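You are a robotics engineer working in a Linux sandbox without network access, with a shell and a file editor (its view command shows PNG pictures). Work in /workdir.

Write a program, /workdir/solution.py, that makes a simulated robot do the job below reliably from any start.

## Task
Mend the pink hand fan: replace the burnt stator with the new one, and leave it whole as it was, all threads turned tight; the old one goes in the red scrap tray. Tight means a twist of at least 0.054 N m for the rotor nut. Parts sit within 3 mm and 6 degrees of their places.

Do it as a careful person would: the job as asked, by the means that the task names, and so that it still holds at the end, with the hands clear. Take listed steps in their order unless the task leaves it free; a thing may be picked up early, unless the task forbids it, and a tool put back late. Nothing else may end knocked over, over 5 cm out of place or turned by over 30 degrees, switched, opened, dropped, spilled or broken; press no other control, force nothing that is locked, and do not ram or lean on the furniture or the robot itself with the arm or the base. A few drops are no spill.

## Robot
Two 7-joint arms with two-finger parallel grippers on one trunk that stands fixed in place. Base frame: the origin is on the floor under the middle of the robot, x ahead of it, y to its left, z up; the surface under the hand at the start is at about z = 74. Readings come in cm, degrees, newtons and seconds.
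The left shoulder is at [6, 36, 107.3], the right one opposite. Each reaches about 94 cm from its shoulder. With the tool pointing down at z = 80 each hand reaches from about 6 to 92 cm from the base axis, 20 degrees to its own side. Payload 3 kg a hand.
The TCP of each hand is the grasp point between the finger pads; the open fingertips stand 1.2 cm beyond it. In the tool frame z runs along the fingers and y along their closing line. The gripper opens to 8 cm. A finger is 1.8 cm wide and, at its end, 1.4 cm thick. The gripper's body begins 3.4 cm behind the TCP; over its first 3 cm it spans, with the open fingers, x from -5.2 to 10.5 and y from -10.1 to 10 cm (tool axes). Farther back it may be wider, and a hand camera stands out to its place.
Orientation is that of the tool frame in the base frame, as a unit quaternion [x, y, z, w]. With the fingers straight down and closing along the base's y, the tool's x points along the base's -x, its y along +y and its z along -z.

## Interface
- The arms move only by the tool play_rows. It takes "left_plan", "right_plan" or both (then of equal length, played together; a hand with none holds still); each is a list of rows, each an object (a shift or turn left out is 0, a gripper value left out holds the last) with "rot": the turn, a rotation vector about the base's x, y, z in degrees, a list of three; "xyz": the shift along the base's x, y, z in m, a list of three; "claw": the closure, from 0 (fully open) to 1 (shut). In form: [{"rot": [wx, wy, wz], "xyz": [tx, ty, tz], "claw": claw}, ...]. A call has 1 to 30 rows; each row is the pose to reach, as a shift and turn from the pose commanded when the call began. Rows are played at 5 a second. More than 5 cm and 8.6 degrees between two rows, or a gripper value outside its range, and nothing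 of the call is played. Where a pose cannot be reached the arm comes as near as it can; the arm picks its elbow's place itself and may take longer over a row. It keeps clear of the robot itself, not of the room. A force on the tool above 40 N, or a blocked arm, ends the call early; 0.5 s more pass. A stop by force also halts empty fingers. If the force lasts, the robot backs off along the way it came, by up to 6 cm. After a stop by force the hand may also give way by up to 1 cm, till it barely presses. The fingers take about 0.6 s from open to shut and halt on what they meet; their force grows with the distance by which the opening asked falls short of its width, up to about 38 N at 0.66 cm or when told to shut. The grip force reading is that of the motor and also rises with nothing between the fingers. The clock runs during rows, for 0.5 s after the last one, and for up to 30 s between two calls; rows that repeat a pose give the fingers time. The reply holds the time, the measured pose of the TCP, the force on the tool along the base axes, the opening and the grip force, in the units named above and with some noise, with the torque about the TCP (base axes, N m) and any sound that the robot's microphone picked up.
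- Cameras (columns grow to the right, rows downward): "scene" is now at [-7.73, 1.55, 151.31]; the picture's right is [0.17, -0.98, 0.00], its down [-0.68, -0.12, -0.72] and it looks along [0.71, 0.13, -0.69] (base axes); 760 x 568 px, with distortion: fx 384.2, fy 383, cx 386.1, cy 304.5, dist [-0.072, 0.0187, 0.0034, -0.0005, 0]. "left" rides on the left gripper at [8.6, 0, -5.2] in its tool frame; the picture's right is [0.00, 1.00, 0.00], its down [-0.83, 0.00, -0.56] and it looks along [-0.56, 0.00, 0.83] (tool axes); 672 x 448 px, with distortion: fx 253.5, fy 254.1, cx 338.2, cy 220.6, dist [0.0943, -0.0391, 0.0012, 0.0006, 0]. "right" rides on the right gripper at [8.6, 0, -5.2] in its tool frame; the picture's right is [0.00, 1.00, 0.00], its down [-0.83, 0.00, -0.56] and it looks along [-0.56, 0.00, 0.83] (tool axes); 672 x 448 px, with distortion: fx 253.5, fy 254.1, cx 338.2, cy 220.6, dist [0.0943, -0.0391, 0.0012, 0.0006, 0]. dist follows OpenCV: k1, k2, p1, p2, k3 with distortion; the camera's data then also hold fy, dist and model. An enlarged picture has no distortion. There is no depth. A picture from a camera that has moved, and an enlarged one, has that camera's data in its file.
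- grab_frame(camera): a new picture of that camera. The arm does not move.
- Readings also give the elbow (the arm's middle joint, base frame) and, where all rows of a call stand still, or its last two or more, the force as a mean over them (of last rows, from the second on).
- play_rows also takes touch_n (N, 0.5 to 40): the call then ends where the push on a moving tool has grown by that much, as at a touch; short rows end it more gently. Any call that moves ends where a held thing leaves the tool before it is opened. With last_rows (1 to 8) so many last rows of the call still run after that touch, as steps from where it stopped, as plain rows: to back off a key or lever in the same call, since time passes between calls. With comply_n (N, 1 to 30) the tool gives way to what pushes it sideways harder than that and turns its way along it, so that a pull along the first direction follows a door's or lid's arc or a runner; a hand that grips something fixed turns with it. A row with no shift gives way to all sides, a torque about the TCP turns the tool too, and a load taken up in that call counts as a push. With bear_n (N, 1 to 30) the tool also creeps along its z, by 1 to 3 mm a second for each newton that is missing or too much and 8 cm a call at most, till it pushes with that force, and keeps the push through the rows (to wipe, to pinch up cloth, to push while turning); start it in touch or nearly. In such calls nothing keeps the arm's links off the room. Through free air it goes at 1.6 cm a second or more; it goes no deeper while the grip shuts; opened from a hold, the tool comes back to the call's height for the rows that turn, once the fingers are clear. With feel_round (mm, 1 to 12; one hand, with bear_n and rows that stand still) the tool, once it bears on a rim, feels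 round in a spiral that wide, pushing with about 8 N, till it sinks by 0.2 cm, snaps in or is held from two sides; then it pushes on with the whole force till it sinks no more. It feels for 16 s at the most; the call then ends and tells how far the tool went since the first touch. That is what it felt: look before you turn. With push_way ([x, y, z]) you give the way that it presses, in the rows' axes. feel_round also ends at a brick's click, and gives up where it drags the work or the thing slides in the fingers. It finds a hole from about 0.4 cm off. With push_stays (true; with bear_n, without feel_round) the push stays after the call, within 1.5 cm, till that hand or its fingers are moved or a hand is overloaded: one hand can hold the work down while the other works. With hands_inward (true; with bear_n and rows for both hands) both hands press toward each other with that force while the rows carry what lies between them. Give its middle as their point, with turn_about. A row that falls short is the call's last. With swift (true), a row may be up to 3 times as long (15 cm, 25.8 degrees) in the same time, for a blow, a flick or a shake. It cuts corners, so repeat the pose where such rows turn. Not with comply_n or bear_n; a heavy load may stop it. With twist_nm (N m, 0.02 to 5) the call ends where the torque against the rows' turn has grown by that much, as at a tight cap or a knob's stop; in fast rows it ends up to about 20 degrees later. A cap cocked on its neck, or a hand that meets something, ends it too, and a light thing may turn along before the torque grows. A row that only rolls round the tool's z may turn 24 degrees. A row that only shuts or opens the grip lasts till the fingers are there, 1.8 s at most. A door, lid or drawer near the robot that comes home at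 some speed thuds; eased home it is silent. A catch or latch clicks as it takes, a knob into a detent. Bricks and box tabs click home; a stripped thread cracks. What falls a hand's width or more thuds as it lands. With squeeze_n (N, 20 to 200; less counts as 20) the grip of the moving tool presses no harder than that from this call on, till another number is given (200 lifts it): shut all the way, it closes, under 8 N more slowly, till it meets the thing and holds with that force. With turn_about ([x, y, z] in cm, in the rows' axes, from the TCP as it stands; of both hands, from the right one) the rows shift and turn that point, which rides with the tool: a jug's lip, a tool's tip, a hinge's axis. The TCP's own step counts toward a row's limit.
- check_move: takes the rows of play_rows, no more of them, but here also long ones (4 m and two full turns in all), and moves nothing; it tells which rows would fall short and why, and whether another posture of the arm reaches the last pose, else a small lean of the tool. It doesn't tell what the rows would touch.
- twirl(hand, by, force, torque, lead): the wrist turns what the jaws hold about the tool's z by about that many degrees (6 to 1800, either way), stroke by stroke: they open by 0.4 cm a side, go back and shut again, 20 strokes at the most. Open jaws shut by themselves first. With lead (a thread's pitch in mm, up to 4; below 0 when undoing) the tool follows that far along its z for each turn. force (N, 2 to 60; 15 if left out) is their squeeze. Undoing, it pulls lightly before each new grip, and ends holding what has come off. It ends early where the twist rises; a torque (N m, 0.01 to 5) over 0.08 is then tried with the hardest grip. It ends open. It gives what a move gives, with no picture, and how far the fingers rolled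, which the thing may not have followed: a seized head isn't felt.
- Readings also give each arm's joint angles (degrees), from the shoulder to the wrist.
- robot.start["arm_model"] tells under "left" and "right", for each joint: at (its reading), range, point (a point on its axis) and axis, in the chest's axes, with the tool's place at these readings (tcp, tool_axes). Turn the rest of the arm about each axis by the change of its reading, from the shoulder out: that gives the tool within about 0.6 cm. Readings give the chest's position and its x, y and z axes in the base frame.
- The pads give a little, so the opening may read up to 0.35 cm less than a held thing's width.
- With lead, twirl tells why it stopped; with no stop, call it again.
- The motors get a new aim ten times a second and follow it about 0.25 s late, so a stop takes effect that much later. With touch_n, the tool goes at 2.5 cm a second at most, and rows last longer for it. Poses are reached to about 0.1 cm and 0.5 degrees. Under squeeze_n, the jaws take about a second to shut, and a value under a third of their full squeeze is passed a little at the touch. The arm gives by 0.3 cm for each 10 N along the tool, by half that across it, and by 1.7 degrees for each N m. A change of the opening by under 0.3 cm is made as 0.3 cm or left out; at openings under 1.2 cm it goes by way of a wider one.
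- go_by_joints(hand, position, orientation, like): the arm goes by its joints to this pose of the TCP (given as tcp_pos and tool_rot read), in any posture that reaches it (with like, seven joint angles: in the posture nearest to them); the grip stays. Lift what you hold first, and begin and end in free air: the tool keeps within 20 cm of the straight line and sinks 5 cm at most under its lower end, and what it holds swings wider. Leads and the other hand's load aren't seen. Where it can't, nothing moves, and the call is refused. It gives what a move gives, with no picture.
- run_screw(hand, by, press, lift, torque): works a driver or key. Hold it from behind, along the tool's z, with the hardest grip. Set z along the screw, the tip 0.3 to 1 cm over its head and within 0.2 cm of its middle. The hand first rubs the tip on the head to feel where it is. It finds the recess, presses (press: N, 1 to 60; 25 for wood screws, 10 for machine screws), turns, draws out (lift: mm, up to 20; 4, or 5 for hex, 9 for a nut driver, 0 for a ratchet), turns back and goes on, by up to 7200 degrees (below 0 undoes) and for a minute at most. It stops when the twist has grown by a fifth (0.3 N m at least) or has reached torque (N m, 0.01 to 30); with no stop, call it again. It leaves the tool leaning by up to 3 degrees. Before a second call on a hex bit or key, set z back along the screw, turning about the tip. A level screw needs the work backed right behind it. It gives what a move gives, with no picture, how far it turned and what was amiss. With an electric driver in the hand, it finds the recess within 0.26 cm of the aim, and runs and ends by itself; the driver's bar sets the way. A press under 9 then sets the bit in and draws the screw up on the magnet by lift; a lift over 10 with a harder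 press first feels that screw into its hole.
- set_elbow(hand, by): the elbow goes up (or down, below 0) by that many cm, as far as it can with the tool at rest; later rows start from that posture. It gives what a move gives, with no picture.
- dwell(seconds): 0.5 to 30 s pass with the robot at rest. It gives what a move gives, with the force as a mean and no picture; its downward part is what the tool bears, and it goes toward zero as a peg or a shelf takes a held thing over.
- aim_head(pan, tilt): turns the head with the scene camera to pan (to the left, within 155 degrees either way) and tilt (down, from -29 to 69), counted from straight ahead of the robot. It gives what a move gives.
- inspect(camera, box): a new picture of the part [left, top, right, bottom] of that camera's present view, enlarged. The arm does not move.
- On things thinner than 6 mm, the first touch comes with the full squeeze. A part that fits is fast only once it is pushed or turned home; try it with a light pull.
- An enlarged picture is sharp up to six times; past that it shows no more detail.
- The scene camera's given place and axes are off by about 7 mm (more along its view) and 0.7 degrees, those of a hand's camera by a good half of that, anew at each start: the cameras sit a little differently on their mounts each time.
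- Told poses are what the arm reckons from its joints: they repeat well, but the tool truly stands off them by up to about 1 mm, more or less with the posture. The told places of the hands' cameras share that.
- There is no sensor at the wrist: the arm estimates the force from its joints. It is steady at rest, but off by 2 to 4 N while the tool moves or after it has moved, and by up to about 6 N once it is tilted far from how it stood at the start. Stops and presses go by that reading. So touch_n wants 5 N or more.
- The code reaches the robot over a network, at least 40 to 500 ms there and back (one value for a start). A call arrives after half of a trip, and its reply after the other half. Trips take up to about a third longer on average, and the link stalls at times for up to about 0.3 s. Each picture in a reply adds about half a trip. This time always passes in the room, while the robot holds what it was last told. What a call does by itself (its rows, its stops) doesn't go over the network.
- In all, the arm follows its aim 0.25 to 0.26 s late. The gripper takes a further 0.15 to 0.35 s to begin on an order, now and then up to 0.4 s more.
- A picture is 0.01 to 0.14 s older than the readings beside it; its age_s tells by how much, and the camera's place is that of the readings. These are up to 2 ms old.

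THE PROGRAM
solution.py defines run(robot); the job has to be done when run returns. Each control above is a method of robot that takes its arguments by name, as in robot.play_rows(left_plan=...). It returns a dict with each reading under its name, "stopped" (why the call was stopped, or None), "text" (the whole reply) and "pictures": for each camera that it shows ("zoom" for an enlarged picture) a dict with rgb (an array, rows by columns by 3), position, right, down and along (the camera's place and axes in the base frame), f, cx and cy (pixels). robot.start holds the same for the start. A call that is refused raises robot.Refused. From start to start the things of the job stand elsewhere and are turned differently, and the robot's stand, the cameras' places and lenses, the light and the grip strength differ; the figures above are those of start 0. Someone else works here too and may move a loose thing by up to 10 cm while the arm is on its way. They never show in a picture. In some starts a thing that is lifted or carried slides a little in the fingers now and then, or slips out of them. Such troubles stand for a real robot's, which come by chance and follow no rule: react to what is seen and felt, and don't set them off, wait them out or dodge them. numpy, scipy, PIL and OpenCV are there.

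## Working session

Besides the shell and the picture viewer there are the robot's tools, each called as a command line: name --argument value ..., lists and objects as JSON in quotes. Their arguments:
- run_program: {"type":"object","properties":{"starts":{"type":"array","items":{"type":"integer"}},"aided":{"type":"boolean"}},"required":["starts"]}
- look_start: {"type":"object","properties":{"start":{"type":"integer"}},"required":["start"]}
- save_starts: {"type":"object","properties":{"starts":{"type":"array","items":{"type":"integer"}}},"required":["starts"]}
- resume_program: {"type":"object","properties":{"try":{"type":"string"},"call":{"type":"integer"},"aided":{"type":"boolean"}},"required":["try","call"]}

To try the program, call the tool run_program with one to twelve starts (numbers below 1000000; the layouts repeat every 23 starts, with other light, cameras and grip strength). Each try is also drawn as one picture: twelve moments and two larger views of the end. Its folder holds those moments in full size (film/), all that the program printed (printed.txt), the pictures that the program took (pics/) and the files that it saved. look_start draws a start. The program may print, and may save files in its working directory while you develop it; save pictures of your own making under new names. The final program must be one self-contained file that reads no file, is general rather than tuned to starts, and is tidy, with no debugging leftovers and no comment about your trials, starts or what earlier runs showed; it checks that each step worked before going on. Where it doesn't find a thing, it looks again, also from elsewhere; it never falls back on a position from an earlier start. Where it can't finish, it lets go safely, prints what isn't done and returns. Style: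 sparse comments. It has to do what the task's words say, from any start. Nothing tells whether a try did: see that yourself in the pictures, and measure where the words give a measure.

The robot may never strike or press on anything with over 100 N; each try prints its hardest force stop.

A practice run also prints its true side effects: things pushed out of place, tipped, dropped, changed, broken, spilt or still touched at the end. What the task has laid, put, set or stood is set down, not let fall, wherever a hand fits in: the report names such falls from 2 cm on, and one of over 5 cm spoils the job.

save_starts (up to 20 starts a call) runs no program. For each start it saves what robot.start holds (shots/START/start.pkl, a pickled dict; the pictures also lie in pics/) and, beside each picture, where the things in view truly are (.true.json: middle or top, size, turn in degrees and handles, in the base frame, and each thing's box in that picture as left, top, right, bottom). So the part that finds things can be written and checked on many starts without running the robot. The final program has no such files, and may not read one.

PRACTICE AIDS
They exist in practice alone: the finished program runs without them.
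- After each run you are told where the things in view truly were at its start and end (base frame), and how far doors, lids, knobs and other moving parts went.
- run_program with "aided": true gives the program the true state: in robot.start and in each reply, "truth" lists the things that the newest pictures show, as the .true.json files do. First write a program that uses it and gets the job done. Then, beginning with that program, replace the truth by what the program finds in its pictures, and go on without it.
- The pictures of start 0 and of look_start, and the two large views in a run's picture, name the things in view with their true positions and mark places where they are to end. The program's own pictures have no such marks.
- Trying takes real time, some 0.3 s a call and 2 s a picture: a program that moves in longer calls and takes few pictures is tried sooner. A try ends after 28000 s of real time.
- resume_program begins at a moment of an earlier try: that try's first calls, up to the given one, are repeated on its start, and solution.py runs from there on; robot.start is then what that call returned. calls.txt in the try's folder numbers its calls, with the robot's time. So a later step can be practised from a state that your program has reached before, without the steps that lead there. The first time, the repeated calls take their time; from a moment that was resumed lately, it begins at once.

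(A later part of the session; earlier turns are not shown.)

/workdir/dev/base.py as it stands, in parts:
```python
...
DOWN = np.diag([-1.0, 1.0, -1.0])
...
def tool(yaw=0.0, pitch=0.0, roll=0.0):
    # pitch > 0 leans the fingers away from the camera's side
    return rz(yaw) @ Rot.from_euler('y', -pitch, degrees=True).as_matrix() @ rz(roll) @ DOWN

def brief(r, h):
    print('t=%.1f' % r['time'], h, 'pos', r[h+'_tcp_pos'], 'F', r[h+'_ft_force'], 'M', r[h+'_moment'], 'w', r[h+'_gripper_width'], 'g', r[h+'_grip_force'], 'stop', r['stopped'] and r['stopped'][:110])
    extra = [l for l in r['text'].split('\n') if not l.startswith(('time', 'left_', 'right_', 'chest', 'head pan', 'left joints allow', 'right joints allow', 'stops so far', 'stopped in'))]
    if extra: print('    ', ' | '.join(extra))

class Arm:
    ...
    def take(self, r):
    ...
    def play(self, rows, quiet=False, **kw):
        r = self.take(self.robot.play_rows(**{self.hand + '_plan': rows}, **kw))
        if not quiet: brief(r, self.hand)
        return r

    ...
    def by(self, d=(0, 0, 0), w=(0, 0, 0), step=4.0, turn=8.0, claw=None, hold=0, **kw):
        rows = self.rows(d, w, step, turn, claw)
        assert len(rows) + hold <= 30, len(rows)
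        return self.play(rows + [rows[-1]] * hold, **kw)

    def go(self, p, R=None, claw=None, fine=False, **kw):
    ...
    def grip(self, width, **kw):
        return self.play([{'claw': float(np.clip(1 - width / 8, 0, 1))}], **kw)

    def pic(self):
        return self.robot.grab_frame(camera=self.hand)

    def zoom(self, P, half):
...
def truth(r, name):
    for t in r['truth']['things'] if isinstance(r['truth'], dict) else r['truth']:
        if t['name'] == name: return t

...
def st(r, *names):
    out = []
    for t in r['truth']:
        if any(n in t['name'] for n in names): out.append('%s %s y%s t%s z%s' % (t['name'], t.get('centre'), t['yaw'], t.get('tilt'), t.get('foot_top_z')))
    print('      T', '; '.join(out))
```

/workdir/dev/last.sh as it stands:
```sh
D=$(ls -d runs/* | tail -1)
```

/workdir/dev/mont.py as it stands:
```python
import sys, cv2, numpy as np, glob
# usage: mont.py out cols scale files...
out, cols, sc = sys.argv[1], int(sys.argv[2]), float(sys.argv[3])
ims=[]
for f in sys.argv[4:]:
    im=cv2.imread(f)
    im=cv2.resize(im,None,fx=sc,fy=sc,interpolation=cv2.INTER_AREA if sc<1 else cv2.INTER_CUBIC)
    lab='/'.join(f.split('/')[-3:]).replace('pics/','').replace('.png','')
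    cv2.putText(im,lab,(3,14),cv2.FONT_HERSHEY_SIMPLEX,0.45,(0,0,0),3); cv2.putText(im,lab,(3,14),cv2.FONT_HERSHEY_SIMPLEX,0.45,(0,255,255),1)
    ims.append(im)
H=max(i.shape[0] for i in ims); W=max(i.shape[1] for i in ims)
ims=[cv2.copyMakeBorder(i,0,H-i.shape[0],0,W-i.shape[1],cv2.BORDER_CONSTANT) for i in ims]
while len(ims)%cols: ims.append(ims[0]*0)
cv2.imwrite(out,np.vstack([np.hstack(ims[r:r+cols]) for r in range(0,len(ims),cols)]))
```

View /workdir/view/a.png

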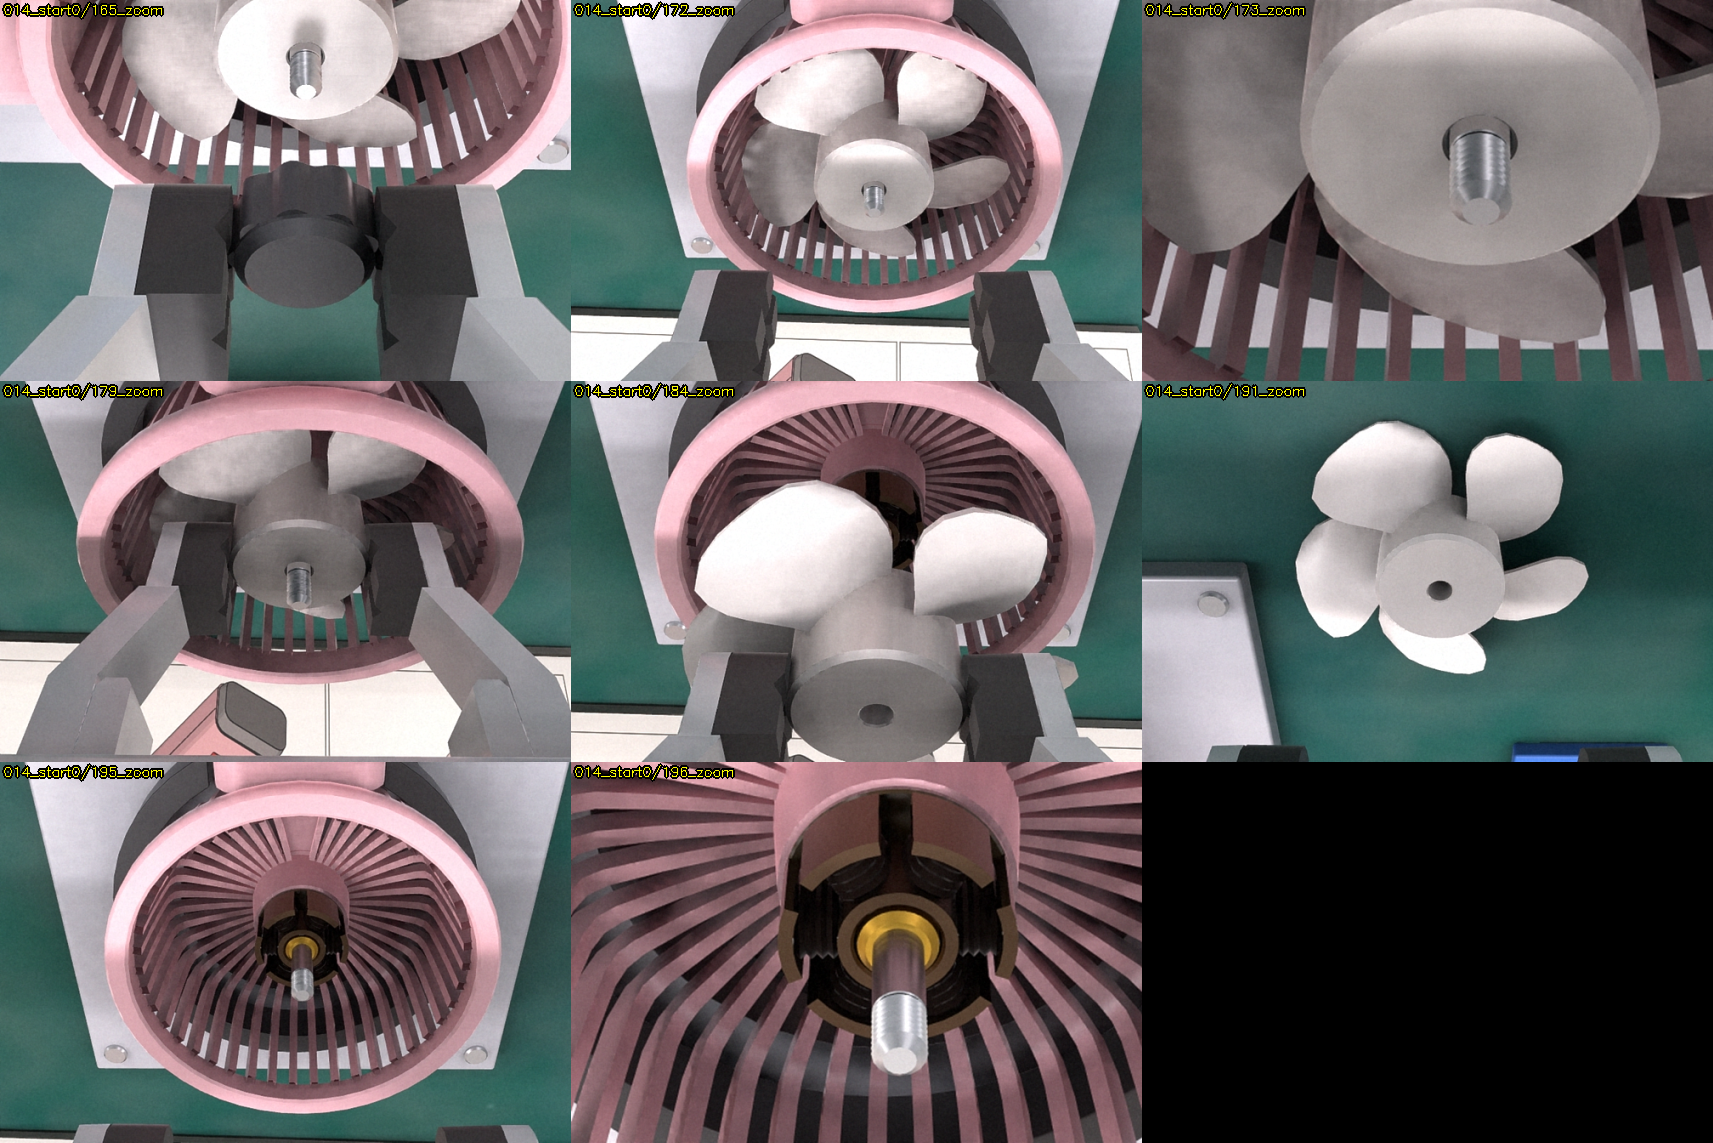

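```bash
cd /workdir && cat > dev/e9.py <<'EOF'
def run(robot):
    L, R = Arm(robot, 'left'), Arm(robot, 'right')
    L.go([73.92, 16.1, 81], tool(0), claw=0.6)
    L.go([73.92, 16.1, 78.05], step=0.5, touch_n=6)
    L.grip(0, squeeze_n=20)
    L.zoom([74, 16, 77.5], 4)
    for i in range(3):
        st(L.by([0, 0, 0.2]), 'burnt', 'fan')
    if truth(L.r, 'pink hand fan')['centre'][2] < 77.3:
        st(L.by([0, 0, 4], step=0.4), 'fan', 'burnt')
        L.zoom([74, 16, 78.5], 3)
        L.by([0, 0, 2], step=1)
        L.zoom([74, 16, 78], 2)
        L.go([70, -7, 85])
        L.go([70, -7, 77])
        L.by([0, 0, -2.5], step=0.2, touch_n=5)
        st(L.grip(3.5), 'burnt')
        L.by([0, 0, 9])
        L.go([56, 39.3, 85])
        S = np.array(truth(L.pic(), 'new stator')['centre'])
        L.go(S + [0, 0, 6])
        S = np.array(truth(L.r, 'new stator')['centre']); st(L.r, 'new')
        L.go(S + [0, 0, 6], claw=0)
        L.zoom(S, 1.8)
        L.go(S + [7, 0, 3])
        L.zoom(S, 1.8)
        L.go(S + [0, 0, 2], tool(-90))
        L.zoom(S, 1.8)
        L.go(S + [0, 0, 2], tool(-180))
        L.zoom(S, 1.8)
EOF
cat dev/base.py dev/e9.py > solution.py
```

```text
(no output)
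```

resume_program --try "014_start0" --call 160 --aided true

```text
start 0: the program ran to its end; ended at 379 s after 27 calls; force stops 0; side effects: none; picture: runs/015_start0/film.png
truly, at the start (base frame, cm): new stator middle [55.9, 39.3, 74.6], turned -10.0 degrees; white rotor middle [74.2, 16.0, 77.8], turned -90.0 degrees; front guard middle [74.0, 16.0, 79.6], turned -90.0 degrees; rework scrap top [72.0, -9.0, 74.4], turned -90.0 degrees; red scrap tray middle [72.0, -9.0, 75.5], turned -90.0 degrees; spare part peg middle [68.0, 33.0, 74.6], turned -90.0 degrees; pink hand fan middle [69.9, 16.0, 77.2], turned -90.0 degrees
truly, at the end (base frame, cm): new stator middle [55.9, 39.3, 74.6], turned -10.0 degrees; white rotor middle [58.2, 28.0, 75.0], turned -89.0 degrees; rotor nut middle [74.0, 27.1, 74.5], turned -29.0 degrees; front guard middle [70.0, 44.0, 75.0], turned -89.0 degrees; burnt stator middle [70.0, -7.0, 74.9], turned -88.0 degrees; rework scrap top [72.0, -9.0, 74.4], turned -90.0 degrees; spare part peg middle [68.0, 33.0, 74.6], turned -90.0 degrees; pink hand fan middle [69.8, 16.1, 77.2], turned -89.0 degrees; red scrap tray middle [72.0, -9.0, 75.5], turned -90.0 degrees; leaflet middle [94.7, 7.0, 87.3], turned -92.0 degrees
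3.89, 16.17, 78.08] F [0.1, -0.7, 2.1] M [0.03, 0.13, 0.0] w 3.21 g 0.0 stop None
t=351.1 left pos [73.89, 16.16, 78.1] F [0.2, -0.9, 2.1] M [0.04, 0.14, 0.01] w 2.29 g 18.1 stop None
t=352.1 left pos [73.91, 16.14, 78.34] F [0.2, -0.6, 0.8] M [0.12, 0.09, -0.05] w 2.29 g 18.6 stop None
      T burnt stator [73.9, 16.2, 77.4] y-88.0 t0 z[76.9, 78.0]; pink hand fan [69.8, 16.1, 77.2] y-89.0 t0 z[74.8, 79.6]
t=352.9 left pos [73.9, 16.15, 78.53] F [0.5, -0.1, -0.6] M [0.05, 0.17, -0.06] w 2.29 g 18.8 stop None
      T burnt stator [73.9, 16.2, 77.6] y-88.0 t0 z[77.1, 78.2]; pink hand fan [69.8, 16.1, 77.2] y-89.0 t0 z[74.8, 79.6]
t=353.7 left pos [73.93, 16.13, 78.74] F [0.4, -0.1, -0.7] M [0.03, 0.31, -0.03] w 2.29 g 18.8 stop None
      T burnt stator [73.9, 16.2, 77.8] y-88.0 t0 z[77.3, 78.4]; pink hand fan [69.8, 16.1, 77.2] y-89.0 t0 z[74.8, 79.6]
t=356.3 left pos [73.85, 16.17, 82.64] F [0.3, -1.0, -0.1] M [-0.07, 0.02, -0.14] w 2.29 g 18.6 stop None
      T burnt stator [73.9, 16.2, 81.7] y-88.0 t0 z[81.2, 82.3]; pink hand fan [69.8, 16.1, 77.2] y-89.0 t0 z[74.8, 79.6]
t=357.7 left pos [73.91, 16.15, 84.7] F [-0.3, -1.4, -1.2] M [0.1, 0.08, -0.02] w 2.29 g 19.3 stop None
t=359.6 left pos [70.05, -6.99, 85.03] F [1.6, 0.6, 0.0] M [-0.1, 0.24, -0.08] w 2.29 g 19.3 stop None
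t=360.9 left pos [70.0, -7.06, 77.08] F [0.3, 0.2, 0.5] M [0.04, 0.19, -0.05] w 2.29 g 18.3 stop None
t=363.2 left pos [69.96, -7.04, 75.86] F [0.2, -0.7, 1.2] M [0.12, 0.08, -0.06] w 2.29 g 18.9 stop stopped in row 9 (left hand): the force on the tool changed by as much as was asked; the commanded pose now li
t=364.4 left pos [69.96, -7.04, 75.86] F [0.5, -0.8, 0.8] M [0.11, 0.09, -0.06] w 3.48 g 0.1 stop None
      T 
t=365.6 left pos [69.9, -6.98, 84.81] F [1.4, -0.3, 0.1] M [-0.01, 0.22, -0.14] w 3.48 g 0.0 stop None
t=368.9 left pos [56.03, 39.26, 85.08] F [-0.1, -1.2, 0.1] M [0.04, 0.12, -0.09] w 3.48 g 0.1 stop None
t=370.1 left pos [55.92, 39.3, 80.6] F [1.0, -1.0, 1.2] M [0.17, 0.27, 0.06] w 3.48 g 0.0 stop None
      T new stator [55.9, 39.3, 74.6] y-10.0 t0 z[74.0, 75.1]
t=371.5 left pos [55.93, 39.32, 80.59] F [0.8, -1.2, 1.0] M [0.2, 0.26, -0.03] w 7.96 g 0.0 stop None
t=372.7 left pos [62.93, 39.32, 77.59] F [0.3, -0.5, 0.9] M [0.07, 0.08, -0.06] w 7.96 g 0.0 stop None
t=375.9 left pos [55.84, 39.26, 76.6] F [1.8, -0.7, 0.8] M [0.14, 0.29, 0.03] w 7.96 g 0.0 stop None
t=379.2 left pos [55.86, 39.29, 76.61] F [1.4, 0.8, -0.9] M [-0.02, 0.19, -0.2] w 7.96 g 0.1 stop None
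```

```bash
cd /workdir && . dev/last.sh; head -10 $D/printed.txt | cut -c1-200; tail -1 $D/calls.txt; python3 dev/mont.py view/a.png 3 0.85 $(ls $D/pics/*.png | awk -F/ '$NF>"197"')
```

```text
t=347.8 left pos [73.93, 16.06, 80.98] F [1.2, -2.2, 1.3] M [0.2, 0.25, -0.06] w 3.21 g 0.2 stop None
t=349.7 left pos [73.89, 16.17, 78.08] F [0.1, -0.7, 2.1] M [0.03, 0.13, 0.0] w 3.21 g 0.0 stop None
t=351.1 left pos [73.89, 16.16, 78.1] F [0.2, -0.9, 2.1] M [0.04, 0.14, 0.01] w 2.29 g 18.1 stop None
t=352.1 left pos [73.91, 16.14, 78.34] F [0.2, -0.6, 0.8] M [0.12, 0.09, -0.05] w 2.29 g 18.6 stop None
      T burnt stator [73.9, 16.2, 77.4] y-88.0 t0 z[76.9, 78.0]; pink hand fan [69.8, 16.1, 77.2] y-89.0 t0 z[74.8, 79.6]
t=352.9 left pos [73.9, 16.15, 78.53] F [0.5, -0.1, -0.6] M [0.05, 0.17, -0.06] w 2.29 g 18.8 stop None
      T burnt stator [73.9, 16.2, 77.6] y-88.0 t0 z[77.1, 78.2]; pink hand fan [69.8, 16.1, 77.2] y-89.0 t0 z[74.8, 79.6]
t=353.7 left pos [73.93, 16.13, 78.74] F [0.4, -0.1, -0.7] M [0.03, 0.31, -0.03] w 2.29 g 18.8 stop None
      T burnt stator [73.9, 16.2, 77.8] y-88.0 t0 z[77.3, 78.4]; pink hand fan [69.8, 16.1, 77.2] y-89.0 t0 z[74.8, 79.6]
t=356.3 left pos [73.85, 16.17, 82.64] F [0.3, -1.0, -0.1] M [-0.07, 0.02, -0.14] w 2.29 g 18.6 stop None
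187 379.3 s inspect
```

View /workdir/view/a.png

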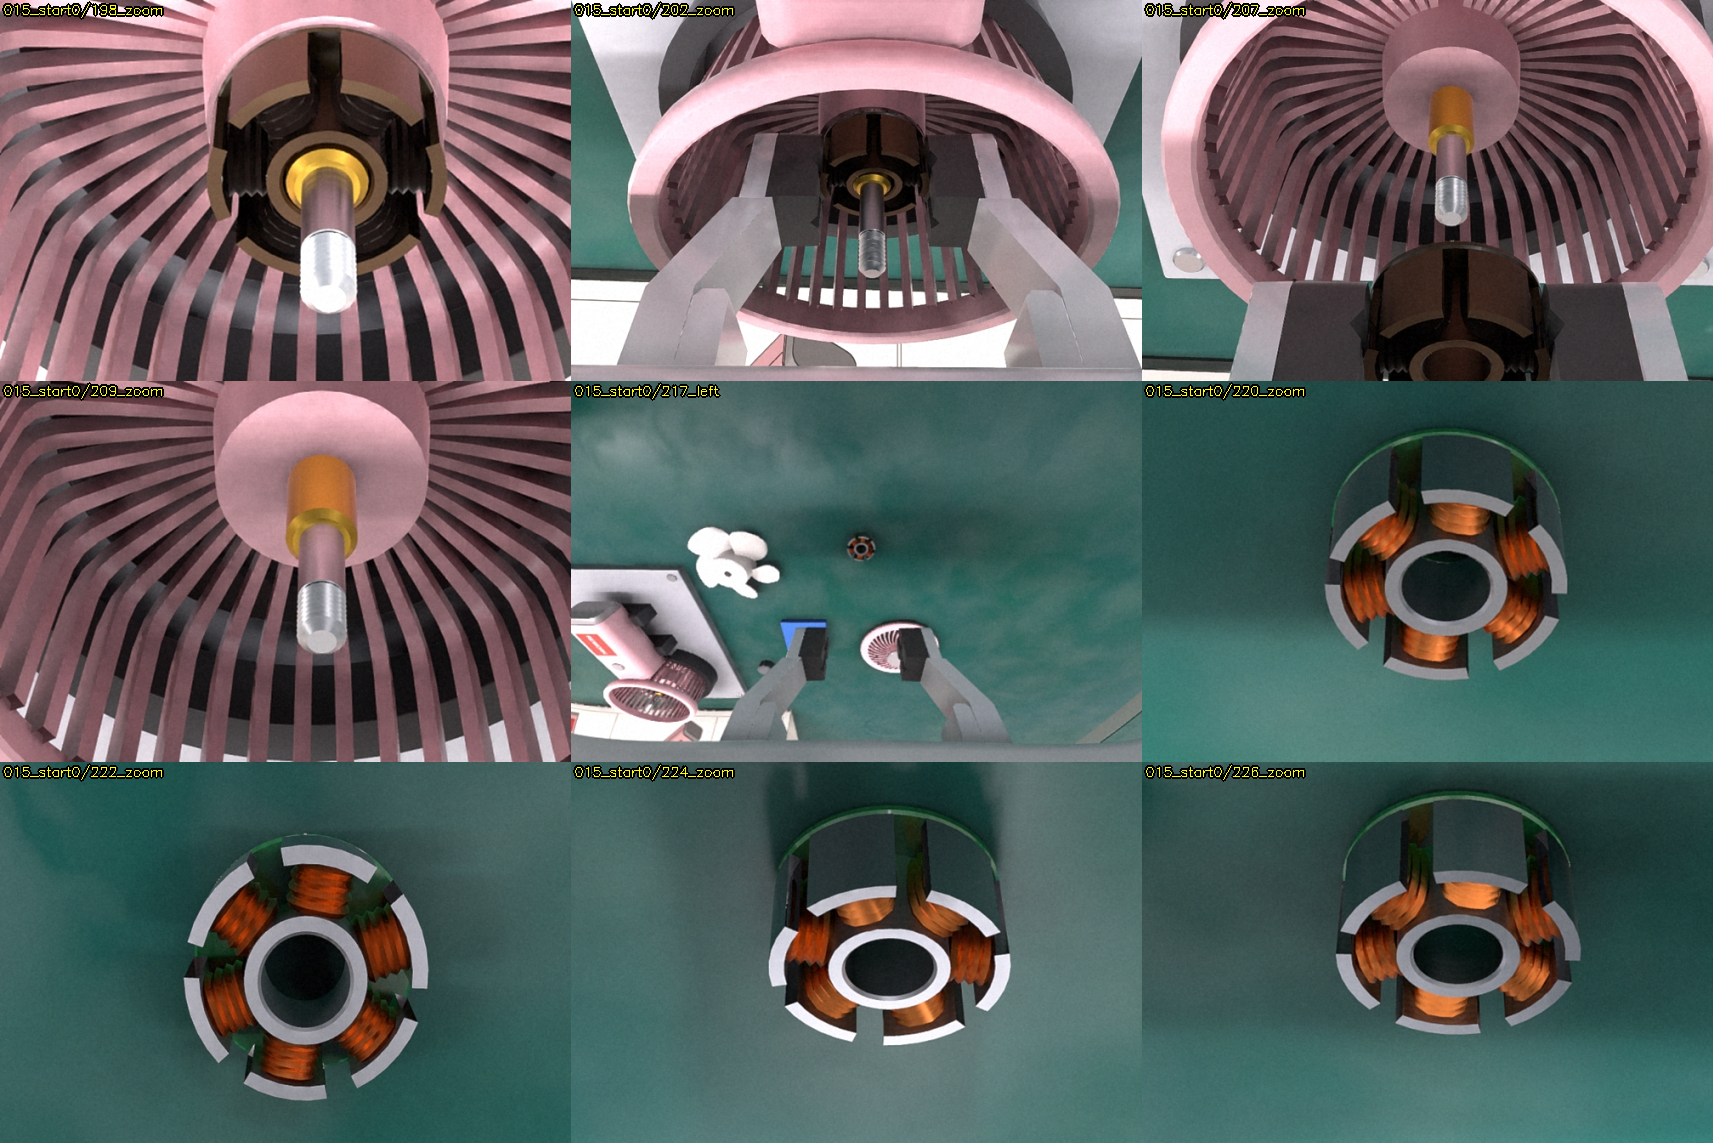

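```bash
cd /workdir && cat >> dev/base.py <<'EOF'

def yaw_of(A, mid=-50):
    y = Rot.from_matrix(A.R @ DOWN).as_euler('zyx', degrees=True)[0]
    return (y - mid + 180) % 360 - 180 + mid

def tc(A, name):
    return np.array(truth(A.r, name)['centre'])
EOF
cat > dev/e10.py <<'EOF'
def run(robot):
    L, R = Arm(robot, 'left'), Arm(robot, 'right')
    L.go([55.9, 39.3, 79], tool(-40), claw=0.55)
    L.go([55.9, 39.3, 75.45], step=1)
    L.grip(0, squeeze_n=20)
    L.by([0, 0, 8])
    L.go([73.95, 16.1, 83], tool(0))
    L.go([73.95, 16.1, 81.6], quiet=True)
    L.zoom([74, 16, 80], 2.5)
    st(L.by([0, 0, -4], step=0.2, touch_n=6), 'new', 'fan')
    st(L.grip(3.2), 'new', 'fan')
    L.by([0, 0, 6], step=1)
    L.go([58, 28, 84], claw=0.5)
    L.go([58.03, 27.98, 76.45], step=2)
    L.grip(0)
    L.by([0, 0, 7])
    L.go([73.95, 16.1, 83.5])
    L.zoom([74, 16, 80], 4)
    st(L.by([0, 0, -5], step=0.2, touch_n=6), 'white', 'fan')
    st(L.grip(3.8), 'white', 'fan')
    L.by([0, 0, 5], step=1)
    L.go([74, 27.1, 83], tool(80), claw=0.62)
    L.go([74, 27.1, 75.35], step=2)
    L.grip(0)
    L.by([0, 0, 7])
    L.go([73.95, 16.1, 82])
    L.zoom([74, 16, 80], 2)
    st(L.by([0, 0, -2], step=0.1, touch_n=5), 'nut', 'fan')
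    for i in range(7):
        r = L.by([0, 0, -0.01], w=[0, 0, -40], turn=12); st(r, 'nut', 'fan')
EOF
cat dev/base.py dev/e10.py > solution.py
```

```text
(no output)
```

resume_program --try "015_start0" --call 187 --aided true

```text
start 0: the program ran to its end; ended at 437 s after 33 calls; force stops 0; side effects: rework nut is still touched; picture: runs/016_start0/film.png
truly, at the start (base frame, cm): new stator middle [55.9, 39.3, 74.6], turned -10.0 degrees; white rotor middle [74.2, 16.0, 77.8], turned -90.0 degrees; front guard middle [74.0, 16.0, 79.6], turned -90.0 degrees; rework scrap top [72.0, -9.0, 74.4], turned -90.0 degrees; red scrap tray middle [72.0, -9.0, 75.5], turned -90.0 degrees; spare part peg middle [68.0, 33.0, 74.6], turned -90.0 degrees; pink hand fan middle [69.9, 16.0, 77.2], turned -90.0 degrees
truly, at the end (base frame, cm): white rotor middle [74.1, 16.1, 77.8], turned -90.0 degrees; rotor nut middle [74.0, 16.1, 79.9], turned 52.0 degrees; front guard middle [70.0, 44.0, 75.0], turned -89.0 degrees; burnt stator middle [70.0, -7.0, 74.9], turned -88.0 degrees; rework scrap top [72.0, -9.0, 74.4], turned -90.0 degrees; pink hand fan middle [69.8, 16.1, 77.2], turned -90.0 degrees; spare part peg middle [68.0, 33.0, 74.6], turned -90.0 degrees; leaflet middle [94.7, 7.0, 87.3], turned -92.0 degrees; red scrap tray middle [72.0, -9.0, 75.5], turned -90.0 degrees
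eft pos [73.94, 16.1, 85.97] F [0.8, -0.3, -0.5] M [0.05, 0.13, -0.16] w 3.78 g 0.1 stop None
t=417.6 left pos [74.07, 27.13, 82.96] F [1.7, -1.5, 0.0] M [0.23, 0.17, 0.05] w 2.98 g 0.0 stop None
t=419.0 left pos [74.01, 27.01, 75.41] F [0.2, -0.2, -0.3] M [-0.03, 0.08, -0.02] w 2.98 g 0.1 stop None
t=420.4 left pos [74.0, 27.02, 75.36] F [0.2, -0.2, -0.3] M [0.01, 0.05, 0.03] w 1.79 g 18.9 stop None
t=421.4 left pos [73.94, 27.1, 82.35] F [2.0, -0.5, -0.4] M [0.16, 0.34, -0.12] w 1.79 g 18.5 stop None
t=422.7 left pos [73.98, 16.14, 81.95] F [1.6, -0.2, 0.6] M [0.09, 0.29, -0.02] w 1.79 g 18.4 stop None
t=426.9 left pos [74.01, 16.06, 80.77] F [1.1, -0.7, 1.0] M [0.04, 0.22, -0.02] w 1.79 g 18.5 stop stopped in row 17 (left hand): the force on the tool changed by as much as was asked; the commanded pose now l
      T rotor nut [74.0, 16.1, 79.9] y-29.0 t0 z[79.4, 80.4]; pink hand fan [69.9, 16.1, 77.2] y-89.0 t0 z[74.8, 79.6]
t=428.3 left pos [74.01, 16.05, 80.76] F [-0.1, -1.0, -0.3] M [0.15, 0.23, -0.13] w 1.79 g 18.3 stop None
      T rotor nut [74.0, 16.1, 79.9] y-68.0 t0 z[79.4, 80.4]; pink hand fan [69.9, 16.1, 77.2] y-90.0 t0 z[74.8, 79.6]
t=429.8 left pos [73.99, 16.04, 80.75] F [0.4, -3.0, -0.3] M [0.24, 0.02, 0.05] w 1.79 g 17.7 stop None
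      T rotor nut [74.0, 16.1, 79.9] y-108.0 t0 z[79.4, 80.4]; pink hand fan [69.8, 16.1, 77.2] y-90.0 t0 z[74.8, 79.6]
t=431.2 left pos [73.98, 16.03, 80.74] F [0.5, -1.0, 0.6] M [0.04, 0.14, 0.0] w 1.79 g 18.4 stop None
      T rotor nut [74.0, 16.1, 79.9] y-148.0 t0 z[79.4, 80.4]; pink hand fan [69.8, 16.1, 77.2] y-90.0 t0 z[74.8, 79.6]
t=432.7 left pos [73.97, 16.06, 80.74] F [1.9, -1.5, 0.4] M [0.1, 0.44, 0.01] w 1.79 g 18.3 stop None
      T rotor nut [73.9, 16.1, 79.9] y172.0 t0 z[79.4, 80.4]; pink hand fan [69.8, 16.1, 77.2] y-90.0 t0 z[74.8, 79.6]
t=434.2 left pos [74.03, 16.08, 80.72] F [1.3, -1.2, 0.0] M [0.17, 0.26, -0.02] w 1.79 g 18.1 stop None
      T rotor nut [74.0, 16.1, 79.9] y132.0 t0 z[79.4, 80.4]; pink hand fan [69.8, 16.1, 77.2] y-90.0 t0 z[74.8, 79.6]
t=435.6 left pos [74.03, 16.07, 80.72] F [-0.1, -0.7, 0.2] M [0.04, 0.03, -0.05] w 1.79 g 18.1 stop None
      T rotor nut [74.0, 16.1, 79.9] y92.0 t0 z[79.4, 80.4]; pink hand fan [69.8, 16.1, 77.2] y-90.0 t0 z[74.8, 79.6]
t=437.1 left pos [73.98, 16.04, 80.71] F [0.0, -1.3, 1.9] M [0.1, 0.04, -0.16] w 1.79 g 18.7 stop None
      T rotor nut [74.0, 16.1, 79.9] y52.0 t0 z[79.4, 80.4]; pink hand fan [69.8, 16.1, 77.2] y-90.0 t0 z[74.8, 79.6]
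```

```bash
cd /workdir && . dev/last.sh; head -31 $D/printed.txt | grep -A3 "stopped in" | cut -c1-180; tail -1 $D/calls.txt; python3 dev/mont.py view/a.png 3 0.7 $(ls $D/pics/*.png | tail -3)
```

```text
t=395.6 left pos [73.97, 16.14, 78.12] F [0.9, 0.4, 1.1] M [-0.07, 0.29, 0.04] w 2.29 g 17.4 stop stopped in row 20 (left hand): the force on the tool changed by as much as was ask
      T new stator [74.0, 16.2, 77.2] y30.0 t0 z[76.7, 77.8]; pink hand fan [69.9, 16.1, 77.2] y-89.0 t0 z[74.8, 79.6]
t=396.8 left pos [73.97, 16.13, 78.11] F [0.8, 0.2, 0.5] M [-0.08, 0.29, 0.03] w 3.19 g 0.0 stop None
      T new stator [74.0, 16.2, 77.2] y30.0 t0 z[76.6, 77.8]; pink hand fan [69.9, 16.1, 77.2] y-89.0 t0 z[74.8, 79.6]
--
t=411.6 left pos [74.03, 16.09, 80.92] F [0.2, 0.2, 0.3] M [0.0, 0.02, 0.0] w 2.98 g 17.5 stop stopped in row 17 (left hand): the force on the tool changed by as much as was asked;
      T white rotor [74.3, 16.1, 79.4] y-89.0 t4 z[78.2, 80.7]; pink hand fan [69.9, 16.1, 77.2] y-89.0 t0 z[74.8, 79.6]
t=413.1 left pos [74.03, 16.09, 80.92] F [0.2, 0.2, 0.3] M [0.0, 0.01, 0.01] w 3.78 g 0.0 stop None
      T white rotor [74.2, 16.1, 77.8] y-89.0 t0 z[76.8, 78.8]; pink hand fan [69.9, 16.1, 77.2] y-89.0 t0 z[74.8, 79.6]
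--
t=426.9 left pos [74.01, 16.06, 80.77] F [1.1, -0.7, 1.0] M [0.04, 0.22, -0.02] w 1.79 g 18.5 stop stopped in row 17 (left hand): the force on the tool changed by as much as was as
      T rotor nut [74.0, 16.1, 79.9] y-29.0 t0 z[79.4, 80.4]; pink hand fan [69.9, 16.1, 77.2] y-89.0 t0 z[74.8, 79.6]
t=428.3 left pos [74.01, 16.05, 80.76] F [-0.1, -1.0, -0.3] M [0.15, 0.23, -0.13] w 1.79 g 18.3 stop None
      T rotor nut [74.0, 16.1, 79.9] y-68.0 t0 z[79.4, 80.4]; pink hand fan [69.9, 16.1, 77.2] y-90.0 t0 z[74.8, 79.6]
220 437.1 s play_rows
```

View /workdir/view/a.png

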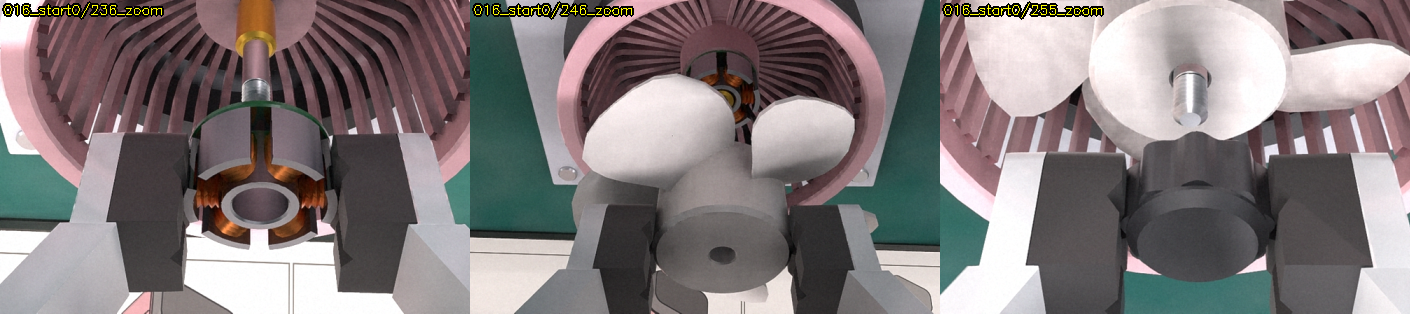

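```bash
cd /workdir && cat > dev/e11.py <<'EOF'
def run(robot):
    L, R = Arm(robot, 'left'), Arm(robot, 'right')
    tot = 280
    def line(r): print(tot, truth(r, 'rotor nut')['centre'], truth(r, 'rotor nut')['yaw'], 'rotor', truth(r, 'white rotor')['yaw'], 'fan', truth(r, 'pink hand fan')['yaw'], 'hand %.1f' % yaw_of(L), L.p, L.F, L.M[2], L.w, r['stopped'] and r['stopped'][:90], [l for l in r['text'].split('\n') if 'heard' in l])
    for k in range(6):
        L.play([{'claw': 0.65}], quiet=True)
        L.by(w=[0, 0, 80 - yaw_of(L)], turn=22, quiet=True)
        z = truth(L.r, 'rotor nut')['centre'][2]
        L.go([73.97, 16.1, z + 0.85], tool(80), quiet=True)
        L.play([{'claw': 1}], quiet=True)
        r = L.by([0, 0, -0.06], w=[0, 0, -270], turn=20, quiet=True, twist_nm=0.1); tot += 270
        line(r)
    L.play([{'claw': 0.65}], quiet=True)
    L.by(w=[0, 0, 80 - yaw_of(L)], turn=22, quiet=True)
    L.play([{'claw': 1}], quiet=True)
    r = L.by([0, 0, -0.06], w=[0, 0, -180], turn=20, quiet=True, twist_nm=0.1); tot += 180
    line(r)
EOF
cat dev/base.py dev/e11.py > solution.py
```

```text
(no output)
```

resume_program --try "016_start0" --call 220 --aided true

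```text
start 0: the program ran to its end; ended at 496 s after 34 calls; force stops 0; side effects: rework nut is still touched; picture: runs/017_start0/film.png
truly, at the start (base frame, cm): new stator middle [55.9, 39.3, 74.6], turned -10.0 degrees; white rotor middle [74.2, 16.0, 77.8], turned -90.0 degrees; front guard middle [74.0, 16.0, 79.6], turned -90.0 degrees; rework scrap top [72.0, -9.0, 74.4], turned -90.0 degrees; red scrap tray middle [72.0, -9.0, 75.5], turned -90.0 degrees; spare part peg middle [68.0, 33.0, 74.6], turned -90.0 degrees; pink hand fan middle [69.9, 16.0, 77.2], turned -90.0 degrees
truly, at the end (base frame, cm): new stator middle [73.9, 16.0, 77.2], turned 28.0 degrees; white rotor middle [74.1, 16.0, 77.8], turned -90.0 degrees; rotor nut middle [73.9, 16.0, 79.6], turned -57.0 degrees; front guard middle [70.0, 44.0, 75.0], turned -89.0 degrees; burnt stator middle [70.0, -7.0, 74.9], turned -88.0 degrees; rework scrap top [72.0, -9.0, 74.4], turned -90.0 degrees; pink hand fan middle [69.8, 16.0, 77.2], turned -90.0 degrees; spare part peg middle [68.0, 33.0, 74.6], turned -90.0 degrees; leaflet middle [94.7, 7.0, 87.3], turned -92.0 degrees; red scrap tray middle [72.0, -9.0, 75.5], turned -90.0 degrees
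550 [74.1, 16.0, 79.8] 141.0 rotor -90.0 fan -90.0 hand -190.8 [74.01 16.01 80.74] [ 0.5 -0.2 -0.3] 0.0 1.85 None []
820 [74.1, 16.1, 79.7] -129.0 rotor -90.0 fan -90.0 hand -190.9 [73.97 16.11 80.7 ] [-0.1 -2.   1.9] 0.0 1.82 None []
1090 [74.0, 16.1, 79.7] -132.0 rotor -89.0 fan -89.0 hand 75.8 [74.   16.15 80.61] [-0.1 -0.4  0.1] -0.09 1.85 stopped in row 2 (left hand): the torque grew by the amount asked; the commanded pose is n []
1360 [74.0, 16.1, 79.7] -42.0 rotor -90.0 fan -90.0 hand -190.2 [73.96 16.07 80.46] [-0.1 -0.1  0.7] -0.03 1.85 None []
1630 [73.9, 16.2, 79.7] -144.0 rotor -88.0 fan -89.0 hand -22.3 [73.99 16.13 80.52] [ 1.1 -2.1  0.8] 0.07 1.83 stopped in row 7 (left hand): the torque grew by the amount asked; the commanded pose is n []
1900 [74.0, 16.1, 79.6] 123.0 rotor -89.0 fan -90.0 hand -13.8 [73.96 16.05 80.61] [1.3 0.1 0.3] -0.07 1.78 stopped in row 6 (left hand): the torque grew by the amount asked; the commanded pose is n []
2080 [73.9, 16.0, 79.6] -57.0 rotor -90.0 fan -90.0 hand -100.1 [73.93 16.01 80.56] [-0.2 -0.6  0.1] 0.04 1.79 None []
```

```bash
cd /workdir && cat > dev/e12.py <<'EOF'
def run(robot):
    L, R = Arm(robot, 'left'), Arm(robot, 'right')
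    tot = 1468
    def line(r): print(tot, truth(r, 'rotor nut')['centre'][2], truth(r, 'rotor nut')['yaw'], 'ro', truth(r, 'white rotor')['yaw'], 'fan', truth(r, 'pink hand fan')['yaw'], 'hand %.1f' % yaw_of(L), L.F, L.M[2], L.w, r['left_grip_force'], r['left_joint angles'][6], r['stopped'] and r['stopped'][:90], [l for l in r['text'].split('\n') if 'heard' in l])
    def back():
        L.play([{'claw': 0.65}], quiet=True)
        L.by(w=[0, 0, 80 - yaw_of(L)], turn=22, quiet=True)
        z = truth(L.r, 'rotor nut')['centre'][2]
        L.go([73.97, 16.08, z + 0.85], tool(80), quiet=True)
        L.play([{'claw': 1}], quiet=True)
    for a in (270, 270):
        back()
        r = L.by([0, 0, -0.06], w=[0, 0, -a], turn=20, quiet=True); tot += a
        line(r)
    back()
    for k in range(22):
        r = L.by(w=[0, 0, -12], turn=6, hold=2, quiet=True); tot += 12
        line(r)
EOF
cat dev/base.py dev/e12.py > solution.py; tail -1 runs/017_start0/calls.txt
```

```text
254 496.4 s play_rows
```

resume_program --try "017_start0" --call 254 --aided true

```text
start 0: the program ran to its end; ended at 554 s after 36 calls; force stops 0; side effects: rework nut is still touched; picture: runs/018_start0/film.png
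truly, at the start (base frame, cm): new stator middle [55.9, 39.3, 74.6], turned -10.0 degrees; white rotor middle [74.2, 16.0, 77.8], turned -90.0 degrees; front guard middle [74.0, 16.0, 79.6], turned -90.0 degrees; rework scrap top [72.0, -9.0, 74.4], turned -90.0 degrees; red scrap tray middle [72.0, -9.0, 75.5], turned -90.0 degrees; spare part peg middle [68.0, 33.0, 74.6], turned -90.0 degrees; pink hand fan middle [69.9, 16.0, 77.2], turned -90.0 degrees
truly, at the end (base frame, cm): white rotor middle [73.8, 15.9, 77.9], turned -95.0 degrees; rotor nut middle [73.8, 16.0, 79.6], turned -36.0 degrees; front guard middle [70.0, 44.0, 75.0], turned -89.0 degrees; burnt stator middle [70.0, -7.0, 74.9], turned -88.0 degrees; rework scrap top [72.0, -9.0, 74.4], turned -90.0 degrees; pink hand fan middle [69.5, 16.3, 77.6], turned -95.0 degrees; spare part peg middle [68.0, 33.0, 74.6], turned -90.0 degrees; leaflet middle [94.7, 7.0, 87.3], turned -92.0 degrees; red scrap tray middle [72.0, -9.0, 75.5], turned -90.0 degrees
1738 79.5 33.0 ro -89.0 fan -89.0 hand -190.1 [ 1.  -1.4  0.7] -0.07 1.79 17.2 -154.2 None []
2008 79.5 123.0 ro -90.0 fan -90.0 hand -190.7 [ 0.8 -0.6  0.1] -0.11 1.79 17.8 -154.7 None []
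2020 79.5 111.0 ro -90.0 fan -90.0 hand 67.2 [ 0.3 -0.4  0.8] -0.11 1.79 18.2 78.1 None []
2032 79.5 99.0 ro -90.0 fan -90.0 hand 55.4 [ 1.1 -1.4  0.1] -0.1 1.79 17.9 67.6 None []
2044 79.5 88.0 ro -90.0 fan -90.0 hand 43.5 [ 0.4 -1.4  0.6] -0.08 1.79 17.7 57.0 None []
2056 79.5 75.0 ro -90.0 fan -90.0 hand 31.3 [ 0.5 -0.2 -0.8] -0.2 1.79 17.4 45.9 None []
2068 79.5 63.0 ro -90.0 fan -90.0 hand 19.2 [-0.6 -0.1 -0.5] -0.02 1.79 17.3 35.2 None []
2080 79.5 52.0 ro -90.0 fan -90.0 hand 7.6 [ 0.3 -1.2  0. ] -0.08 1.79 17.8 24.8 None []
2092 79.5 39.0 ro -89.0 fan -90.0 hand -4.7 [ 1.  -0.6 -0.3] -0.09 1.79 17.5 13.9 None []
2104 79.5 27.0 ro -89.0 fan -90.0 hand -16.6 [1.6 0.2 0.6] -0.09 1.79 17.3 3.1 None []
2116 79.5 15.0 ro -89.0 fan -90.0 hand -28.8 [ 1.1 -0.9  1.5] -0.04 1.79 17.3 -7.8 None []
2128 79.5 3.0 ro -89.0 fan -90.0 hand -40.6 [-1.  -1.2  0.9] -0.08 1.79 17.4 -18.3 None []
2140 79.5 -9.0 ro -90.0 fan -90.0 hand -52.7 [ 0.6 -0.7  0.2] -0.18 1.79 17.7 -29.0 None []
2152 79.5 -20.0 ro -90.0 fan -90.0 hand -64.7 [-0.6 -1.7 -1.1] -0.02 1.79 17.5 -39.8 None []
2164 79.5 -31.0 ro -90.0 fan -90.0 hand -76.5 [-1.  -1.8 -0.7] 0.03 1.79 17.0 -50.3 None []
2176 79.5 -32.0 ro -91.0 fan -91.0 hand -88.5 [ 2.  -2.2  0.2] 0.05 1.83 18.2 -61.3 None []
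2188 79.5 -32.0 ro -91.0 fan -91.0 hand -100.6 [ 2.5 -0.6  0.2] -0.04 1.82 18.1 -72.1 None []
2200 79.5 -34.0 ro -92.0 fan -93.0 hand -112.3 [ 2.8 -1.   2.1] 0.05 1.79 17.8 -82.8 None []
2212 79.5 -33.0 ro -92.0 fan -92.0 hand -124.5 [ 3.4 -3.   1.7] -0.09 1.85 19.4 -93.9 None []
2224 79.5 -33.0 ro -92.0 fan -92.0 hand -136.5 [-0.2 -1.5  0. ] -0.02 1.79 17.5 -104.7 None []
2236 79.6 -38.0 ro -96.0 fan -96.0 hand -148.7 [ 2.2 -4.4  1. ] 0.0 1.81 18.3 -116.0 None []
2248 79.6 -37.0 ro -96.0 fan -96.0 hand -160.4 [ 3.  -1.4  2.1] 0.07 1.85 18.9 -126.8 None []
2260 79.6 -36.0 ro -95.0 fan -95.0 hand -172.4 [ 2.7 -2.2  2.9] 0.09 1.79 17.2 -137.8 None []
2272 79.6 -36.0 ro -95.0 fan -95.0 hand -184.6 [ 2.5 -2.   1.3] 0.0 1.85 19.0 -149.1 None []
```

```bash
cd /workdir && cat > dev/e13.py <<'EOF'
def run(robot):
    L, R = Arm(robot, 'left'), Arm(robot, 'right')
    def line(r): print(truth(r, 'rotor nut')['centre'][2], truth(r, 'rotor nut')['yaw'], 'ro', truth(r, 'white rotor')['yaw'], 'fan', truth(r, 'pink hand fan')['yaw'], truth(r, 'pink hand fan')['centre'], 'hand %.1f' % yaw_of(L))
    line(L.r)
    L.grip(2.8)
    L.go(L.p, tool(0))
    for tq, f in ((0.07, 15), (0.07, 15), (0.08, 20), (0.1, 15)):
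        r = L.take(robot.twirl(hand='left', by=400, force=f, torque=tq, lead=0.8)); brief(r, 'left'); line(r)
        L.go([73.97, 16.08, 80.35], tool(0), quiet=True)
EOF
cat dev/base.py dev/e13.py > solution.py
```

```text
(no output)
```

resume_program --try "018_start0" --call 268 --aided true

```text
start 0: the program ran to its end; ended at 587 s after 10 calls; force stops 0; side effects: none; picture: runs/019_start0/film.png
truly, at the start (base frame, cm): new stator middle [55.9, 39.3, 74.6], turned -10.0 degrees; white rotor middle [74.2, 16.0, 77.8], turned -90.0 degrees; front guard middle [74.0, 16.0, 79.6], turned -90.0 degrees; rework scrap top [72.0, -9.0, 74.4], turned -90.0 degrees; red scrap tray middle [72.0, -9.0, 75.5], turned -90.0 degrees; spare part peg middle [68.0, 33.0, 74.6], turned -90.0 degrees; pink hand fan middle [69.9, 16.0, 77.2], turned -90.0 degrees
truly, at the end (base frame, cm): white rotor middle [74.0, 16.0, 77.8], turned -89.0 degrees; rotor nut middle [73.9, 16.1, 79.4], turned -30.0 degrees; front guard middle [70.0, 44.0, 75.0], turned -89.0 degrees; burnt stator middle [70.0, -7.0, 74.9], turned -88.0 degrees; rework scrap top [72.0, -9.0, 74.4], turned -90.0 degrees; pink hand fan middle [69.7, 16.0, 77.2], turned -89.0 degrees; spare part peg middle [68.0, 33.0, 74.6], turned -90.0 degrees; leaflet middle [94.7, 7.0, 87.3], turned -92.0 degrees; red scrap tray middle [72.0, -9.0, 75.5], turned -90.0 degrees
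79.5 123.0 ro -90.0 fan -90.0 [69.8, 16.1, 77.2] hand 79.4
t=524.1 left pos [73.94, 16.08, 80.38] F [-0.5, -0.3, 1.3] M [0.01, 0.02, -0.1] w 2.79 g 0.2 stop None
t=526.8 left pos [73.99, 16.07, 80.36] F [0.1, -0.7, 0.5] M [0.19, 0.2, -0.19] w 2.79 g 0.0 stop None
t=543.1 left pos [73.89, 16.09, 80.42] F [-0.3, -1.7, -0.3] M [0.25, 0.23, -0.21] w 2.98 g 0.0 stop the twist at the wrist rose to the torque asked for
     fingers rolled: 137.0 | strokes: 3 | stopped: the twist at the wrist rose to the torque asked for
79.4 -28.0 ro -89.0 fan -90.0 [69.7, 16.0, 77.2] hand -102.0
t=558.3 left pos [73.98, 16.03, 80.42] F [0.3, -0.3, 0.7] M [0.08, 0.21, -0.17] w 2.98 g 0.0 stop the twist at the wrist rose to the torque asked for
     fingers rolled: 2.0 | strokes: 2 | stopped: the twist at the wrist rose to the torque asked for
79.4 -25.0 ro -89.0 fan -89.0 [69.7, 16.0, 77.2] hand -8.8
t=572.1 left pos [74.03, 16.02, 80.35] F [-0.3, -2.2, 0.8] M [0.16, 0.12, -0.01] w 2.9 g 0.1 stop the twist at the wrist rose to the torque asked for
     fingers rolled: 12.0 | strokes: 2 | stopped: the twist at the wrist rose to the torque asked for
79.4 -29.0 ro -88.0 fan -89.0 [69.7, 16.0, 77.2] hand -15.6
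t=586.1 left pos [73.98, 15.99, 80.37] F [0.2, 0.0, -0.9] M [0.04, 0.22, -0.03] w 3.0 g 0.0 stop the twist at the wrist rose to the torque asked for
     fingers rolled: 3.0 | strokes: 2 | stopped: the twist at the wrist rose to the torque asked for
79.4 -30.0 ro -89.0 fan -89.0 [69.7, 16.0, 77.2] hand -17.9
```

```bash
cd /workdir && cat > dev/e14.py <<'EOF'
def run(robot):
    L, R = Arm(robot, 'left'), Arm(robot, 'right')
    L.grip(2.8)
    L.go([73.92, 16.05, 80.35], tool(-150))
    R.go([52, 16, 84], tool(0, 50, 180), claw=0.35)
    R.go([61.9, 16, 82], step=2)
    R.go([61.9, 16, 77.7], step=0.5, touch_n=6)
    R.grip(0)
    L.grip(0, squeeze_n=20)
    rows = [{'xyz': [0, 0, 0.002]}, {'xyz': [0, 0, 0.004]}]
    r = robot.play_rows(left_plan=rows, right_plan=rows); L.take(r); R.take(r); st(r, 'fan', 'nut')
    def line(tag):
        r = robot.dwell(seconds=1.5); L.take(r); R.take(r)
        m = R.M + np.cross((R.p - L.p) / 100, R.F)
        print(tag, 'rel', truth(r, 'rotor nut')['yaw'] - truth(r, 'pink hand fan')['yaw'], 'fan', truth(r, 'pink hand fan')['yaw'], 'hand %.1f' % yaw_of(L), 'Mz %.3f' % m[2], 'own', L.M[2], L.w, r['left_grip_force'], R.p, [l for l in r['text'].split('\n') if 'heard' in l])
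    line('zero')
    for sq in (20, 38):
        for k in range(12):
            r = L.by(w=[0, 0, -3], quiet=True, squeeze_n=sq)
            if 'heard' in r['text']: brief(r, 'left')
            line(sq)
    L.grip(2.8)
    line('open')
EOF
cat dev/base.py dev/e14.py > solution.py; tail -1 runs/019_start0/calls.txt
```

```text
278 587.3 s play_rows
```

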